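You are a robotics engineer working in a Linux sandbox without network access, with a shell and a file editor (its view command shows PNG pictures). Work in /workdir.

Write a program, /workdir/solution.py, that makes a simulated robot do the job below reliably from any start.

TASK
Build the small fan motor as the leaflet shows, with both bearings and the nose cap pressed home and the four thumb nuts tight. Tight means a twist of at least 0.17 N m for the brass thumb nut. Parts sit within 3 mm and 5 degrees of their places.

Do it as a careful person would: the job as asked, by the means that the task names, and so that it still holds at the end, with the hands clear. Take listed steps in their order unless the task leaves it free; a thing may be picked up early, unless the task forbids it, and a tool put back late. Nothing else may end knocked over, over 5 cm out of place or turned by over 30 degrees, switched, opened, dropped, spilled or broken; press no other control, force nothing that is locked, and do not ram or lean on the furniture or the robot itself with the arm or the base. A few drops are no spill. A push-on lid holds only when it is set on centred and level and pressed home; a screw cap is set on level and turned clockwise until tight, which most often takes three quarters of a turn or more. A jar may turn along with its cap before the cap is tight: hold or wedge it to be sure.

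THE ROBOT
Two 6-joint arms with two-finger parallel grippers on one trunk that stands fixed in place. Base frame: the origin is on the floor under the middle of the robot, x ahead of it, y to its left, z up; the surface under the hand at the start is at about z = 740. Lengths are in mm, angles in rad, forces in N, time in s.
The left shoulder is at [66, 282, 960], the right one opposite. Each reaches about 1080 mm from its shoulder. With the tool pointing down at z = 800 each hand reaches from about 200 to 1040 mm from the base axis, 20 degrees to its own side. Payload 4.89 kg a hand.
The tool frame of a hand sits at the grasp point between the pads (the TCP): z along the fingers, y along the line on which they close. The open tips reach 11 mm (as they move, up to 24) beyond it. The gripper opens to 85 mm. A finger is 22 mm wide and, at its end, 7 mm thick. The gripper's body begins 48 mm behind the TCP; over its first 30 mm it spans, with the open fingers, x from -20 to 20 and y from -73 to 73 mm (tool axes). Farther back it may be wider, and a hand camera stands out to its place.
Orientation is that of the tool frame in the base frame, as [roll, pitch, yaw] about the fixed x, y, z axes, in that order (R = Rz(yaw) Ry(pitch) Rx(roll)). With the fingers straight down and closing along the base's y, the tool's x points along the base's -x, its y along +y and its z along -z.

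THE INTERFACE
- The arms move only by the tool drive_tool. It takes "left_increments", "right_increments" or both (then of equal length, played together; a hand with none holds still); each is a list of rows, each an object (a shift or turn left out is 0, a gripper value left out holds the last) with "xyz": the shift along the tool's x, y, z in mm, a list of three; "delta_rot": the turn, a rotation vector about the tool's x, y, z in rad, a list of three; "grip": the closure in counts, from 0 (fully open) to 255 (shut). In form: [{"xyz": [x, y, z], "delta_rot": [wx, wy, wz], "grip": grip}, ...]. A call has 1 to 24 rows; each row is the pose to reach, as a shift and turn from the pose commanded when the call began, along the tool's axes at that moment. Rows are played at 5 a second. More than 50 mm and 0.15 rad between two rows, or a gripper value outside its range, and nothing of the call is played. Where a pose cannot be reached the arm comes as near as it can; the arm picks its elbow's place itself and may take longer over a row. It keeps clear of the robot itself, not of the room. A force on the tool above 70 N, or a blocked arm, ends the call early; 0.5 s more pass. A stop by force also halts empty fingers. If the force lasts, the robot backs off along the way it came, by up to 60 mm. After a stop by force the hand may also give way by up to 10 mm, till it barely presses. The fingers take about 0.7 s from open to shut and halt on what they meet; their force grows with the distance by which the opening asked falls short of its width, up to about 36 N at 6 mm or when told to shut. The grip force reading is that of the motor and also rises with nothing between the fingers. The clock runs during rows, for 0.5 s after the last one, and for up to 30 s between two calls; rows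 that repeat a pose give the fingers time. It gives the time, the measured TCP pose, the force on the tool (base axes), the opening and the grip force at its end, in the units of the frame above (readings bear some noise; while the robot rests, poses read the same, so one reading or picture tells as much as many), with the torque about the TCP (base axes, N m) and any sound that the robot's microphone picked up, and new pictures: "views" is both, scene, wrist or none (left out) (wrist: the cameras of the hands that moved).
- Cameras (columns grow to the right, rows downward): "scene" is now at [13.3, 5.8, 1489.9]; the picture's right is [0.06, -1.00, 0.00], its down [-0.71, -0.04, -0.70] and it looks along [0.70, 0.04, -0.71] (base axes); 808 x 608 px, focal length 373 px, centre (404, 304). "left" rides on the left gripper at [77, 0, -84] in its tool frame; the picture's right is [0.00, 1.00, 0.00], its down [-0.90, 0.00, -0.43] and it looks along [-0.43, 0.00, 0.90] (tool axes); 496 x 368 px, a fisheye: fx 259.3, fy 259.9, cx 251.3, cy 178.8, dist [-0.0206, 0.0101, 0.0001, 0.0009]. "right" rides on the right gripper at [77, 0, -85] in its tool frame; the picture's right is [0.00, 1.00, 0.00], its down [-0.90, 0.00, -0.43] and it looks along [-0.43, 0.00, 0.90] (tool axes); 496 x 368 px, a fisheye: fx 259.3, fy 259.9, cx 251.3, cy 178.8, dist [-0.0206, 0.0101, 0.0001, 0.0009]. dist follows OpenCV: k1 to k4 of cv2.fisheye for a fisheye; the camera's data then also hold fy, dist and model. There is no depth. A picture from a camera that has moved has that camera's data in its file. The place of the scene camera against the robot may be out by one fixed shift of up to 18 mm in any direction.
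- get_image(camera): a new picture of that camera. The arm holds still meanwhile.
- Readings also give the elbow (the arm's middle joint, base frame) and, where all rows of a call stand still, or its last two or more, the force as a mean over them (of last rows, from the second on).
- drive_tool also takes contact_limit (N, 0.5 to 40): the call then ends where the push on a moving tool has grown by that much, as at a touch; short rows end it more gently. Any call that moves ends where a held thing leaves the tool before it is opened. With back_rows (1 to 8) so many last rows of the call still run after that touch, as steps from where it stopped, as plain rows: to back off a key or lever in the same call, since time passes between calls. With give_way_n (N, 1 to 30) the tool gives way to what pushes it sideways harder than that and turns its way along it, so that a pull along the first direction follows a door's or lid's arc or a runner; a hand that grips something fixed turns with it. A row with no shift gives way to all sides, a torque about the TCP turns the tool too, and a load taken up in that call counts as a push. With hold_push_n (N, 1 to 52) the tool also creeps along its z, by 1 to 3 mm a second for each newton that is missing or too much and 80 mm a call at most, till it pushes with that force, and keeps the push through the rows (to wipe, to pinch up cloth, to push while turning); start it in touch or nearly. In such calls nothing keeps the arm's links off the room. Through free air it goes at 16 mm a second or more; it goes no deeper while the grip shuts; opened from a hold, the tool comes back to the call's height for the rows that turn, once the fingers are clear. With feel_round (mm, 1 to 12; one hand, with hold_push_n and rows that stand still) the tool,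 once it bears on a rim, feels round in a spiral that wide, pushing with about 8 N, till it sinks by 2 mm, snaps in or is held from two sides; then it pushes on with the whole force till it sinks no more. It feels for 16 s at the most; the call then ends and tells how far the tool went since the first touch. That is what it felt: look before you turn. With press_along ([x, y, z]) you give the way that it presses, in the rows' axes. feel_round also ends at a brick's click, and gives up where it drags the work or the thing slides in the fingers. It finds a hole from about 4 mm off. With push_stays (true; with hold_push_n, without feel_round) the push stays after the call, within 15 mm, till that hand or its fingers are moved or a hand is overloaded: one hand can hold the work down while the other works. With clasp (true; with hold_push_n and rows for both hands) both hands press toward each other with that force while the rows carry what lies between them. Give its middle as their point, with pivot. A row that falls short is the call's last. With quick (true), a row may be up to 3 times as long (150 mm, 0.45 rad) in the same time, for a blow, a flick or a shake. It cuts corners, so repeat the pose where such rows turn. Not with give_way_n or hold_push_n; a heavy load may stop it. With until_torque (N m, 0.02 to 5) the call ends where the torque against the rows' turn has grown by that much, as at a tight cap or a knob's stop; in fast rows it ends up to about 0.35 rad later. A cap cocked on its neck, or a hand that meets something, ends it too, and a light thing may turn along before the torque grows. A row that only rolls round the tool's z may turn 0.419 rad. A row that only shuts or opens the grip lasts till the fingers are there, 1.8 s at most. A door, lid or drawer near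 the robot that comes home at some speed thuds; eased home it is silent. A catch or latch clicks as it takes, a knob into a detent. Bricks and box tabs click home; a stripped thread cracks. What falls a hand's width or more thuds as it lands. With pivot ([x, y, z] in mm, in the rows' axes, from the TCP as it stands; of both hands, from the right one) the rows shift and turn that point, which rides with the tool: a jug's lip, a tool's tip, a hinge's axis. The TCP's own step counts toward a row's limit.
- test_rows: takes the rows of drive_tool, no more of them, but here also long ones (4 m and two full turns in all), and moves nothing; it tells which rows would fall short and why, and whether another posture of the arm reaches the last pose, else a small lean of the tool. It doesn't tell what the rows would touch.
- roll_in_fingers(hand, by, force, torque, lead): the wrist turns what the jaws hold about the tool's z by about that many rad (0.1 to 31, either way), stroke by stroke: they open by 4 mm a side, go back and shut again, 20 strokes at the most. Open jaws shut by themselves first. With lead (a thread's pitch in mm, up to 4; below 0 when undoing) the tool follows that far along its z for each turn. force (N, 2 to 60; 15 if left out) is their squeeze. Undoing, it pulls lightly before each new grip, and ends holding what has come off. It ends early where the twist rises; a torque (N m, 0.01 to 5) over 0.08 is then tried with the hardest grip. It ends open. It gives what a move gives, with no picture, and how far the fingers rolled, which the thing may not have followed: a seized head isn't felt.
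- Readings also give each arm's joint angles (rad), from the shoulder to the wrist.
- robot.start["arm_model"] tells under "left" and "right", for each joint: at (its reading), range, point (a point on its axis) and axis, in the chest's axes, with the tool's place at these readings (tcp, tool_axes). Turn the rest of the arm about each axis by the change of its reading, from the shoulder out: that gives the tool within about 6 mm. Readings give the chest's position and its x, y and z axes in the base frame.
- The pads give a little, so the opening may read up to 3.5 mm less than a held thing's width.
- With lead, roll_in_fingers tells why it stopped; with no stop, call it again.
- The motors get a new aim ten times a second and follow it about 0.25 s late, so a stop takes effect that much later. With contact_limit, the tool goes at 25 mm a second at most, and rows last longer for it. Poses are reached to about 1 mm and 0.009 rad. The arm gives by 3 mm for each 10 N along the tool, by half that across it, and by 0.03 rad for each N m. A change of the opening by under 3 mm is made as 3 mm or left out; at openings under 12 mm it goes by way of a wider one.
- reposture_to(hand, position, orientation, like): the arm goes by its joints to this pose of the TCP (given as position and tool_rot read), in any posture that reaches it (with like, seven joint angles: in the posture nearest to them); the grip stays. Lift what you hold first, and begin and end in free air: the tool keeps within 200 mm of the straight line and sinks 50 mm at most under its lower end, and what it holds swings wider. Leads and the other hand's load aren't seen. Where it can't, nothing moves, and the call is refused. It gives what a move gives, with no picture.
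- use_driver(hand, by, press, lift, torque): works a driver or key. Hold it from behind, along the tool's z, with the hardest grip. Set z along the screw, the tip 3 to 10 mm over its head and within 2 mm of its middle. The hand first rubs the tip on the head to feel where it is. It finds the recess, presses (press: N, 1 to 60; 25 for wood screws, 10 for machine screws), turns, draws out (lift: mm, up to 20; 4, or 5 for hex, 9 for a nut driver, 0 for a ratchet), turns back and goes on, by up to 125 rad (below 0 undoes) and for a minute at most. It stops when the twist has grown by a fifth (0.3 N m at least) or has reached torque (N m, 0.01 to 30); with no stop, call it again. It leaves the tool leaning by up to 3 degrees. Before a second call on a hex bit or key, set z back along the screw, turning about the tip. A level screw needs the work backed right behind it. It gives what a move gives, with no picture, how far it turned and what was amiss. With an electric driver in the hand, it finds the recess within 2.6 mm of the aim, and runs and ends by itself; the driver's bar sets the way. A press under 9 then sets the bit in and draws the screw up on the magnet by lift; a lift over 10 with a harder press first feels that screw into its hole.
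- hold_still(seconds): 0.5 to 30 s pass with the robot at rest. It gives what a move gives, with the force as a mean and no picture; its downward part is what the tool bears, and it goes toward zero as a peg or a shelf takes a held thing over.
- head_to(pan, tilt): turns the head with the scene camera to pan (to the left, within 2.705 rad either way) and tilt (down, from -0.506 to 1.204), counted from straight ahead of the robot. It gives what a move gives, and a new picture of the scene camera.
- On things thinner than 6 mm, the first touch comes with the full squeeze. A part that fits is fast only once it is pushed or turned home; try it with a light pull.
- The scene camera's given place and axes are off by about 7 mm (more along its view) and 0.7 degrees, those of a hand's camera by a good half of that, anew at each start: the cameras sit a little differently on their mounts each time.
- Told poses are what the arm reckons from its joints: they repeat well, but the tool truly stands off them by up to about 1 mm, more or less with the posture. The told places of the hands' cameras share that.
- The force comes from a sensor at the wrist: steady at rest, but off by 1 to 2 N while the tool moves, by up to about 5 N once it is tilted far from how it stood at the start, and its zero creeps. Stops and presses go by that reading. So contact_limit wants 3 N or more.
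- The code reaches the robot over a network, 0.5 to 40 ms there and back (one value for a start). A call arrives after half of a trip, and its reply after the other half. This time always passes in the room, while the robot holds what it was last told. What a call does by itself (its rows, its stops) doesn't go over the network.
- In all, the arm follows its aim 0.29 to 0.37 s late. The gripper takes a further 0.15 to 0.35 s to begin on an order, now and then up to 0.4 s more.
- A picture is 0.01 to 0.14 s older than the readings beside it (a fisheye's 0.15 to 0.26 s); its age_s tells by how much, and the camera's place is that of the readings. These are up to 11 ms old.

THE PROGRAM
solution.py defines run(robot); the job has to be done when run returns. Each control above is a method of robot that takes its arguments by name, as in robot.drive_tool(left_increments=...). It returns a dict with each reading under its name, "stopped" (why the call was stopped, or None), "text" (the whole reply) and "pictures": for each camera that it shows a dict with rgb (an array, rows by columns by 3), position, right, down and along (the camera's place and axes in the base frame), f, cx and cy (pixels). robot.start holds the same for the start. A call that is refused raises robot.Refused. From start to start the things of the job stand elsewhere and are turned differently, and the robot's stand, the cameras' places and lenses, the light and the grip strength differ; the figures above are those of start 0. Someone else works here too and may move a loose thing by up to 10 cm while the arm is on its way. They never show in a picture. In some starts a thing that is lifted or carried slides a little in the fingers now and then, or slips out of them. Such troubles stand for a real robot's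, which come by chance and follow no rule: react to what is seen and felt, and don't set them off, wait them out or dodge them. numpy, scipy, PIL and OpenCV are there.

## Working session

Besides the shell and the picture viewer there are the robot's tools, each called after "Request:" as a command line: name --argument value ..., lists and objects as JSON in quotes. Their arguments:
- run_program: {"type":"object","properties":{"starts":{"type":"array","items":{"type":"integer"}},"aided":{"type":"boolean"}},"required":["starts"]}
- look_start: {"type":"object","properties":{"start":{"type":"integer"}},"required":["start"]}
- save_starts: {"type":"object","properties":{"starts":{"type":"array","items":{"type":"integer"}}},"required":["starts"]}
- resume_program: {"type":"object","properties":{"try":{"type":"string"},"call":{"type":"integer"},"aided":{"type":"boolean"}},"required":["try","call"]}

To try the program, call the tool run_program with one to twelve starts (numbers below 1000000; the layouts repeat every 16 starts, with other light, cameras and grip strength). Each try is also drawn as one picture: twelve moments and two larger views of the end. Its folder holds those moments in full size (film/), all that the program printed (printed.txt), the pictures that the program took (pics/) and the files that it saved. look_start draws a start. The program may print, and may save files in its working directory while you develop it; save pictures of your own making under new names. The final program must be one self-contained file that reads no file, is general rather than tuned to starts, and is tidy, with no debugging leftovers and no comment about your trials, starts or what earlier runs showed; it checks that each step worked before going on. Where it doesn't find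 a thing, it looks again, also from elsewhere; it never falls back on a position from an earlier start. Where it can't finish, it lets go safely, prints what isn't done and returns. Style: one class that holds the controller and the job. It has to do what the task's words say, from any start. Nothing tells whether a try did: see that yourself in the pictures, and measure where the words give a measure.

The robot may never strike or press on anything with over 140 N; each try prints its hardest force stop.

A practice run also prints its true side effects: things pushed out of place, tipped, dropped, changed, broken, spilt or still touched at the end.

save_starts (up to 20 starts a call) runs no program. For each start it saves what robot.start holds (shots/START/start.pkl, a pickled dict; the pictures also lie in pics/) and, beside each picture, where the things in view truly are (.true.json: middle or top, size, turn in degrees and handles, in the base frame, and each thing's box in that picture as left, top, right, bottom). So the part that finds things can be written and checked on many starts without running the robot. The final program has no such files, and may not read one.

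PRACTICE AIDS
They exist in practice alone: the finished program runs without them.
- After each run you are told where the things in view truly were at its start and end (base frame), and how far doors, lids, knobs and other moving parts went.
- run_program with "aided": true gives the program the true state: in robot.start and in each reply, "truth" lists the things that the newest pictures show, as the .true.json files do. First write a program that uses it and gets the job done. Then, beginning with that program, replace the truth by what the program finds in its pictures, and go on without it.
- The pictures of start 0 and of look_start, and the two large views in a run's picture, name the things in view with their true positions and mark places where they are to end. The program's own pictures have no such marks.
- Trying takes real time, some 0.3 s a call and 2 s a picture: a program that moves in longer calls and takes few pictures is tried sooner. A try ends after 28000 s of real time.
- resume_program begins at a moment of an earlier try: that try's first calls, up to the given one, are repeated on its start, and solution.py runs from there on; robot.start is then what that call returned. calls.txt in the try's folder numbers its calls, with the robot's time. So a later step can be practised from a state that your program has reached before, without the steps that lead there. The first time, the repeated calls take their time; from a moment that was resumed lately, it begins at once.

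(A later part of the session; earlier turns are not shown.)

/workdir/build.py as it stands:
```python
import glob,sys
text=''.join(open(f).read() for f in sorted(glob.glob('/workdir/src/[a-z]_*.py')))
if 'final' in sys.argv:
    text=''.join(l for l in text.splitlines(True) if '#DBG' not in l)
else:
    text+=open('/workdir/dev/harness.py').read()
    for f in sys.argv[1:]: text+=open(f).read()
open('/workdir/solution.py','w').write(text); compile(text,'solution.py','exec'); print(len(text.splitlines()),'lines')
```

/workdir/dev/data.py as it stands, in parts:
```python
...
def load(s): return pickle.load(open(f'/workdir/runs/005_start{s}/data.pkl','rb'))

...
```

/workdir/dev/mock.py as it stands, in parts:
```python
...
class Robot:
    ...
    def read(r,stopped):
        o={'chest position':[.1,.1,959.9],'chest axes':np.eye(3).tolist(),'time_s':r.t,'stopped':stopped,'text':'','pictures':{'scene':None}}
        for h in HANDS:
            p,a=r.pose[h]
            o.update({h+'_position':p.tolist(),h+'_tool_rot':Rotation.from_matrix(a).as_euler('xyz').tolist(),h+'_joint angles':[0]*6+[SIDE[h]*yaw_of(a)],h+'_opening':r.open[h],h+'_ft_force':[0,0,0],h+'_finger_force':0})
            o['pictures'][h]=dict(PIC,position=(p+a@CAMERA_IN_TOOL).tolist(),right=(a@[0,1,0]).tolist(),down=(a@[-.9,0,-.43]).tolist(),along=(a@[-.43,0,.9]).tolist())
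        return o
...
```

```bash
cd /workdir; sleep 15; tail -n 4 /tmp/m1.txt | cut -c1-250; python3 - <<'E'
import pickle
D={**pickle.load(open('dev/D0.pkl','rb')),**pickle.load(open('dev/D1.pkl','rb'))}
print([(t[0],round(t[3],2)) for t in D[23]['T'] if t[0]=='nut'])
E
```

```text
slip at the seat
The motor is built.
t 1144.200000000123
[('nut', np.float64(0.75)), ('nut', np.float64(0.75)), ('nut', np.float64(0.74))]
```

Request:
run_program --starts '[61]' --aided true

```text
start 61: the program ran to its end; ended at 312 s after 104 calls; force stops 0; side effects: none; picture: runs/019_start61/film.png
truly, at the start (base frame, mm): short spacer middle [535.0, 250.0, 763.0], turned -90.0 degrees; long spacer middle [593.0, -246.0, 766.0], turned -104.0 degrees; short spacer middle [761.0, 278.0, 763.0], turned -99.0 degrees; long spacer middle [528.0, -312.0, 766.0], turned -123.0 degrees; short spacer middle [516.0, 400.0, 751.0], turned 163.0 degrees; long spacer middle [694.0, -354.0, 766.0], turned 179.0 degrees; short spacer middle [771.0, 354.0, 763.0], turned 137.0 degrees; long spacer middle [698.0, -398.0, 766.0], turned 100.0 degrees; wound stator middle [506.0, 49.0, 770.0], turned 166.0 degrees; cage rotor middle [689.0, 103.0, 815.0], turned -123.0 degrees; motor front plate middle [819.0, -397.0, 758.0], turned -82.0 degrees; shaft collar middle [609.0, 383.0, 747.0], turned 149.0 degrees; blue fan middle [720.0, -189.0, 763.0], turned -90.0 degrees; sealed bearing middle [797.0, 131.0, 756.0], turned 103.0 degrees; sealed bearing middle [666.0, 254.0, 756.0], turned -97.0 degrees; brass thumb nut middle [790.0, -53.0, 764.0], turned 114.0 degrees
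truly, at the end (base frame, mm): short spacer middle [535.0, 250.0, 763.0], turned -90.0 degrees; long spacer middle [593.0, -246.0, 766.0], turned -104.0 degrees; short spacer middle [629.0, -51.0, 775.0], turned -87.0 degrees; long spacer middle [528.0, -312.0, 766.0], turned -123.0 degrees; short spacer middle [691.0, 11.0, 775.0], turned -156.0 degrees; long spacer middle [694.0, -354.0, 766.0], turned 179.0 degrees; short spacer middle [796.0, 357.0, 763.0], turned 120.0 degrees; long spacer middle [698.0, -398.0, 766.0], turned 100.0 degrees; wound stator middle [506.0, 49.0, 770.0], turned 166.0 degrees; cage rotor middle [783.0, 366.0, 759.0], turned -170.0 degrees; motor front plate middle [819.0, -397.0, 758.0], turned -82.0 degrees; shaft collar middle [609.0, 383.0, 747.0], turned 149.0 degrees; blue fan middle [720.0, -189.0, 763.0], turned -90.0 degrees; sealed bearing middle [797.0, 131.0, 756.0], turned 103.0 degrees; sealed bearing middle [660.0, -20.0, 774.0], turned -100.0 degrees; brass thumb nut middle [790.0, -53.0, 764.0], turned 114.0 degrees
The motor is built.
real 443 s cpu 35 s
```

```bash
cd /workdir; cp dev/solution_016.py solution.py; grep -v " found " runs/019_start61/log.txt | cut -c1-190
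```

```text
KEYS ['stopped', 'text', 'time_s', 'left_position', 'left_tool_rot', 'left_ft_force', 'left_mean force', 'left_moment', 'left_opening', 'left_finger_force', 'left_joint angles', 'left_elbow'
c8 v7 t22 r25 calibrate left [660.12 -20.1  757.  ] 1.45 [ 2.6  -1.99 -2.02  0.1   1.54 -0.6 ] 0.93
c17 v14 t50 r53 calibrate right [659.59 -19.38 757.  ] -2.27 [ 4.73  1.4   1.02 -0.08 -0.71  0.28] 0.92
c32 v38 t84 r125 === STEP 0 bearing
c36 v41 t127 r158 examine bearing [666.1 253.7 756.5] tilt 0 m 0.81 [true [-0.1  0.3 -0.5] t0] [-1.36  0.21  1.37] (0.78 0.72 0.71)
c36 v41 t127 r159 plan left True [666.08 253.74 779.16] -0.00 -0.00 48 (20.00 4.23 1.77 0) 3.25
c37 v42 t130 r163 examine bearing [666.2 253.7 756.5] tilt 0 m 0.82 [true [-0.2  0.3 -0.5] t0] [ 0.08 -0.06 -0.  ] (0.78 0.72 0.71 0.72)
c37 v42 t130 r164 plan left True [666.16 253.68 779.16] -0.00 -0.00 48 (20.00 4.23 1.77 0) 3.25
c39 v42 t134 r167 at part bearing [666.2 253.7 756.5] tilt 0 m 0.82 [true [-0.2  0.3 -0.5] t0] [ 0.34 -0.18 -0.26]
c40 v42 t136 r170 held name=bearing middle=[ 0.34  0.   22.5 ] axes=[[-1.  0.  0.]| [ 0.  1.  0.]| [-0.  0. -1.]] width=30 lean=-0.00 twist=0.00 29.50 35.30
c41 v42 t138 r173 fly [811. 811. 811. 811. 811. 851. 893. 893. 893.] 17 ([666. 254.] [665. 231.] [660. -20.] [660. -20.])
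c43 v43 t147 r186 carried bearing [660.  -20.2 870. ] tilt 0 m 0.00 [true [ 0.   0.2 -0. ] t0]
c43 v43 t147 r186 hold bearing [-0.29 -0.    0.  ] 0.01 0.69
c43 v43 t147 r186 base [0.1  0.08 0.  ] 0.77 0.99
c45 v43 t152 r193 mouth bearing [660.7 -20.5 785.1] tilt 0 m 0.00 [true [-0.7 -0.5 -0.1] t0] [-0.47  0.45 -0.  ] 0.00
c47 v43 t155 r198 STOP stopped in row 6 (left hand): the force on the tool changed by as much as was asked; the commanded pose now li [660.2 -19.8 799.8] (0.20 -0.40 1.00) 29.50
c47 v43 t155 r198 lowered 772.80 772 (0.20 -0.40 1.00)
c53 v43 t165 r212 press 20 1.09 (-5.00 2.60 20.00)
   SOUND 54 snap
c54 v43 t167 r219 press 38 0.19 (-9.40 6.00 38.50)
c55 v43 t169 r224 OFF AIM [ -0.1   0.2 -19.7]
c56 v44 t171 r228 confirm bearing [660.2 -20.1 773.5] tilt 0 m 0.00 [true [-0.2  0.1  0.5] t0] 0.78
c56 v44 t171 r228 === STEP 1 short spacer
c59 v46 t184 r252 examine short spacer [761.3 277.4 763. ] tilt 0 m 0.74 [true [-0.3  0.6 -0. ] t0] [-0.43 -0.89 -0.  ] (0.64 0.62)
c59 v46 t184 r252 plan left True [761.27 277.42 784.98] -0.00 -0.00 31 (20.00 12.22 1.47 0) -5.55
c60 v47 t189 r257 examine short spacer [761.2 277.4 763. ] tilt 0 m 0.79 [true [-0.2  0.6 -0. ] t0] [-0.04 -0.    0.  ] (0.64 0.62 0.64)
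c60 v47 t189 r257 plan left True [761.23 277.41 784.98] -0.00 -0.00 31 (20.00 12.22 1.47 0) -5.55
c62 v47 t193 r260 at part short spacer [761.2 277.4 763. ] tilt 0 m 0.79 [true [-0.2  0.6 -0. ] t0] [0.07 0.09 0.52]
c63 v47 t195 r264 held name=short spacer middle=[-0.07 -0.   21.8 ] axes=[[-1.  0.  0.]| [ 0.  1.  0.]| [-0.  0. -1.]] width=13 lean=-0.00 twist=0.00 12.70 35.30
c64 v47 t196 r267 fly [817. 817. 817. 818. 875. 875. 899.] 27 ([740. 277.] [590.  81.] [565. -44.] [629. -51.] [629. -51.])
c67 v48 t209 r287 carried short spacer [628.8 -51.8 876.3] tilt 0 m 0.00 [true [-0.8 -0.2  0.7] t0]
c67 v48 t209 r287 hold short spacer [-0.09  0.    0.13] 0.01 0.23
c67 v48 t209 r287 base [0.15 0.02 0.  ] -0.86 0.93
c69 v48 t211 r291 mouth short spacer [628.9 -51.6 870.4] tilt 0 m 0.00 [true [-0.9 -0.4 -0.4] t0] [ 0.37  0.54 -0.  ] 0.79
c74 v49 t219 r303 confirm short spacer [629.3 -51.1 775. ] tilt 0 m 0.00 [true [-0.3  0.1  0. ] t0] 0.41
c75 v50 t220 r305 confirm short spacer [629.3 -51.1 775. ] tilt 0 m 0.00 [true [-0.3  0.1  0. ] t0] 0.40
c75 v50 t220 r305 === STEP 2 short spacer
c79 v52 t236 r323 examine short spacer [778.2 344.9 764.9] tilt 163 m 0.03 [true [17.8 12.1 -1.9] t0] [ 6.66 -9.58  1.93] (0.14 0.11)
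c83 v56 t249 r339 SETBACK the short spacer is not where it was
c83 v56 t249 r339 === STEP 2 short spacer
c86 v58 t263 r354 examine short spacer [515.9 399.6 751. ] tilt 0 m 0.68 [true [ 0.1  0.4 -0. ] t0] [ 0.02 -0.4  -0.  ] (0.55 0.60)
c86 v58 t263 r354 plan left True [515.94 399.63 772.98] -0.00 -0.00 31 (20.00 12.22 2.28 0) -7.99
c87 v59 t267 r360 examine short spacer [516.  399.6 751. ] tilt 0 m 0.74 [true [ 0.   0.4 -0. ] t0] [ 0.05 -0.06  0.  ] (0.55 0.61 0.63)
c87 v59 t267 r360 plan left True [515.99 399.57 772.98] -0.00 -0.00 31 (20.00 12.22 2.28 0) -7.99
c89 v59 t271 r364 at part short spacer [516.  399.6 751. ] tilt 0 m 0.74 [true [ 0.   0.4 -0. ] t0] [ 0.31 -0.47 -0.18]
c90 v59 t273 r367 held name=short spacer middle=[ 0.31  0.   21.8 ] axes=[[-1.  0.  0.]| [ 0.  1.  0.]| [-0.  0. -1.]] width=13 lean=-0.00 twist=0.00 12.00 35.00
c91 v59 t275 r370 fly [817. 817. 817. 817. 817. 899.] 24 ([516. 400.] [615. 356.] [691.  11.] [691.  11.])
c93 v60 t286 r391 carried short spacer [691.2  10.4 877. ] tilt 0 m 0.00 [true [ 0.8  0.6 -0. ] t0]
c93 v60 t286 r391 hold short spacer [-0.48  0.   -0.77] 0.01 0.24
c93 v60 t286 r391 base [ 0.02 -0.18  0.  ] 0.17 0.94
c95 v60 t288 r395 mouth short spacer [691.   10.8 869.7] tilt 0 m 0.00 [true [1.  0.2 0.3] t0] [ 0.28  0.1  -0.  ] 0.79
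c97 v60 t291 r399 STOP stopped in row 5 (left hand): the force on the tool changed by as much as was asked; the commanded pose now li [691.2  10.8 881.8] (0.60 0.90 -0.80) 12.00
c97 v60 t291 r399 lowered 849.00 771.70 (0.60 0.90 -0.80)
c99 v60 t293 r405 STOP stopped in row 3 (left hand): the force on the tool changed by as much as was asked; the commanded pose now li [691.6  10.8 882.3] (-0.10 0.40 -0.30) 12.00
c99 v60 t293 r405 lowered 849.50 771.70 (-0.10 0.40 -0.30)
c100 v60 t301 r430 FELT [690.67  10.89 770.3 ] (first touch: [-0.4, 0.4, -79.0])
c100 v60 t301 r430 lowered 770.30 771.70 (0.10 0.10 0.00)
c102 v61 t305 r436 confirm short spacer [691.2  10.9 775. ] tilt 0 m 0.00 [true [-0.2  0.1  0. ] t0] 0.44
```

View /workdir/runs/019_start61/film.png

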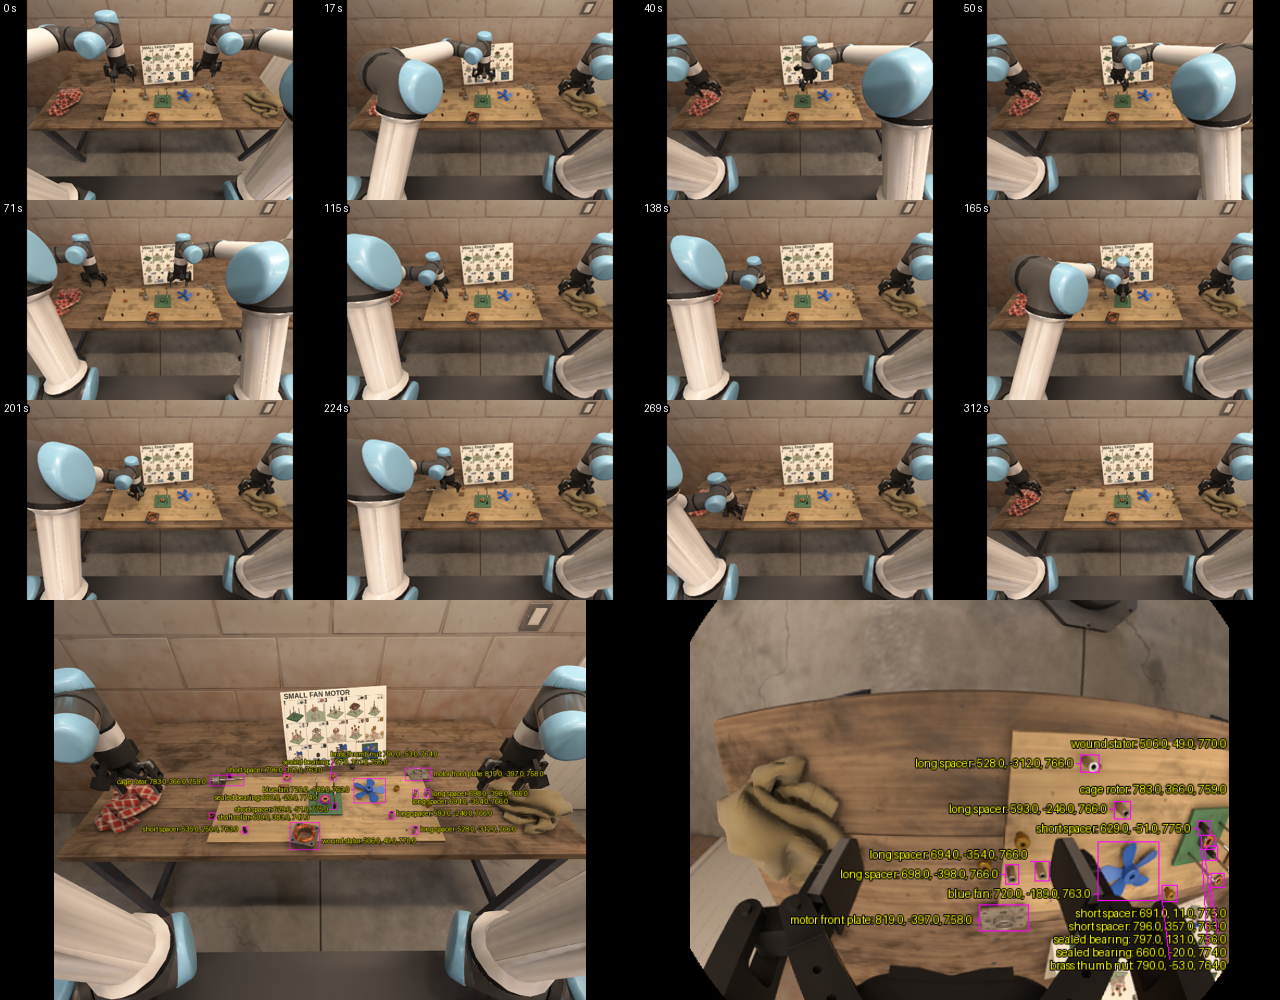

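```bash
cd /workdir; python3 build.py final; awk 'length>120{print FILENAME": "FNR}' solution.py; grep -n "DBG\|self\.say\|self\.tell\|self\.keep\|pickle\|open(" solution.py; python3 -m pyflakes solution.py 2>&1 | head; python3 - <<'E'
import ast,re
s=open('solution.py').read(); t=ast.parse(s)
names=[n.name for n in ast.walk(t) if isinstance(n,(ast.FunctionDef,ast.ClassDef))]+[x.id for n in t.body if isinstance(n,ast.Assign) for g in n.targets for x in ast.walk(g) if isinstance(x,ast.Name)]
print('unused',[n for n in names if len(re.findall(r'\b'+n+r'\b',s))<2])
E
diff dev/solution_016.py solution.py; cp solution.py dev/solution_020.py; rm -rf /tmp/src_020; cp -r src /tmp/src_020
```

```text
1719 lines
python3.13: No module named pyflakes
unused []
90c90
<     """Low and high corners of boxes that enclose the hand: fingers, palm, then body, camera and wrist."""
---
>     """Low and high corners of boxes that enclose the hand: fingers, palm, then body, socket, camera and wrist."""
97c97
<     rest = [[[-20, -73, -80], [20, 73, -48]], [[-40, -40, -160], [40, 40, -78]],
---
>     rest = [[[-20, -73, -80], [20, 73, -48]], [[-40, -40, -160], [40, 40, -78]], [[-52, -18, -114], [-35, 18, -75]],
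452c452
< def step(name, home, mouth, sight, rest=None, spot=(0, 0), guide=0.0, press=None):
---
> def step(name, home, mouth, sight, rest=None, spot=(0, 0), guide=0.0, press=None, sink=4.0):
456c456,457
<     and press the opening to press it with.
---
>     press the opening to press it with, and sink how far below rest the hand feels for the bottom. That is nothing
>     for a light fit, which a short bump would snap fast before it is fully home.
459c460
<                            press=press)
---
>                            press=press, sink=sink, bottom=rest if rest and press is None else home)
473c474
<     step("cap", 887, SHAFT_TOP, 0.25, 888.5, press=0),
---
>     step("cap", 887, SHAFT_TOP, 0.25, 890.5, press=0, sink=0),
879a881,884
> class Slip(Setback):
>     """The held part has left the fingers."""
> 
> 
894c899,900
<         self.fixed, self.loose, self.built, self.misses, self.flaws = [], [], [], [], []
---
>         self.fixed, self.loose, self.built, self.flaws = [], [], [], []
>         self.misses, self.balks, self.sounds = [], [], []
901c907
<             self.state.update(getattr(self.robot, control)(**arguments))
---
>             reply = getattr(self.robot, control)(**arguments)
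903a910,911
>         self.state.update(reply)
>         self.sounds.append(str(reply.get("heard")))
966c974
<             raise Setback(f"the {name} slipped out of the fingers")
---
>             raise Slip(f"the {name} slipped out of the fingers")
1083c1091,1094
<         """The gap between hand or wrist and the points; below zero out of reach. The joint angles come with it."""
---
>         """The gap between hand or wrist and the points; below zero out of reach. The joint angles come with it.
> 
>         The gap to the board counts double, for its height is well known.
>         """
1091c1102
<                    body[:, 2].min() - BOARD_Z), joints
---
>                    2 * (body[:, 2].min() - BOARD_Z)), joints
1241a1253
>         balked = [axes for middle, axes in self.balks if np.linalg.norm((thing.middle - middle)[:2]) < 12]
1248c1260,1261
<                     + 1.5 * abs(yaw_of(axes)) + 30 * abs(axes[2, 1]) - 0.02 * SIDE[hand] * thing.middle[1])
---
>                     + 1.5 * abs(yaw_of(axes)) + 30 * abs(axes[2, 1]) - 0.02 * SIDE[hand] * thing.middle[1]
>                     + 20 * sum(max(1 - np.linalg.norm(rotvec(axes @ other.T)), 0) for other in balked))
1385a1399
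>             self.balks.append((thing.middle, grip.axes))
1515c1529,1531
<             self.shift(UP * (lowest - 4 * (lowest == step.rest) - self.foot()[2]), pace=3, contact_limit=5)
---
>             way = self.foot()[2] - lowest + step.sink * (lowest == step.rest)
>             if way > 0.5:
>                 self.shift(-UP * way, pace=3, contact_limit=5)
1518c1534
<                 return foot > (step.rest if step.press is None else step.home) - 3
---
>                 return foot > step.bottom - 3
1530a1547
>         """Puts the held part in its place and lets go of it."""
1537a1555,1572
>     def view_down(self, step):
>         """A view of a step's place from just over it."""
>         top = max(self.stack_top(), step.home + KINDS[step.name].shape.height)
>         self.rise(top + 40 - self.aim[self.hand][0][2], views="wrist")
>         return self.view(self.hand)
> 
>     def shows(self, step, foot, view):
>         """Tells whether the view shows a step's part in its place with its foot at that height."""
>         thing = self.seat(self.hand, step, foot)
>         return merit_of(thing, [view], NUDGES).max() > step.sight
> 
>     def slid_in(self, step):
>         """Tells whether a part that has just left the fingers has slid down into its place."""
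>         if np.linalg.norm((self.pose(self.hand)[0] - self.seat(self.hand, step, 0).middle)[:2]) > 25:
>             return False
>         self.shift(0, opening=KINDS[step.name].width + 10, rest=2)
>         return self.shows(step, step.bottom, self.view_down(step))
> 
1544c1579
<         """Presses a push fit with the fingertips; tells whether it is home."""
---
>         """Presses a push fit with the fingertips; tells whether it has snapped in and stands at its height."""
1550,1551c1585
<             if not self.move(self.centred(step, top - 4, step.press), pace=3, contact_limit=5):
<                 return False
---
>             self.move(self.centred(step, top + 3, step.press), pace=3, contact_limit=5)
1554a1589
>             snapped = any("snap" in sound for sound in self.sounds)
1556c1591
<             if proud < 1.0:
---
>             if proud < (1.0 if snapped else -2.5):
1558c1593
<         return abs(proud) < 2.5
---
>         return snapped and abs(proud) < 2.5
1586,1591c1621
<         def shows(view):
<             thing = self.seat(self.hand, step, step.home)
<             return merit_of(thing, [view], NUDGES).max() > step.sight
< 
<         self.rise(self.stack_top() + 40 - self.aim[self.hand][0][2], views="wrist")
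<         if shows(self.view(self.hand)):
---
>         if self.shows(step, step.home, self.view_down(step)):
1597c1627
<         if any(map(shows, views)):
---
>         if any(self.shows(step, step.home, view) for view in views):
1616c1646,1650
<         self.insert(step)
---
>         try:
>             self.insert(step)
>         except Slip:
>             if not self.slid_in(step):
>                 raise
1629c1663
<         elif "slipped" in str(setback):
---
>         elif isinstance(setback, Slip):
1637c1671
<         setback, done = None, len(self.built) + 1
---
>         setback, done, self.sounds = None, len(self.built) + 1, []
```

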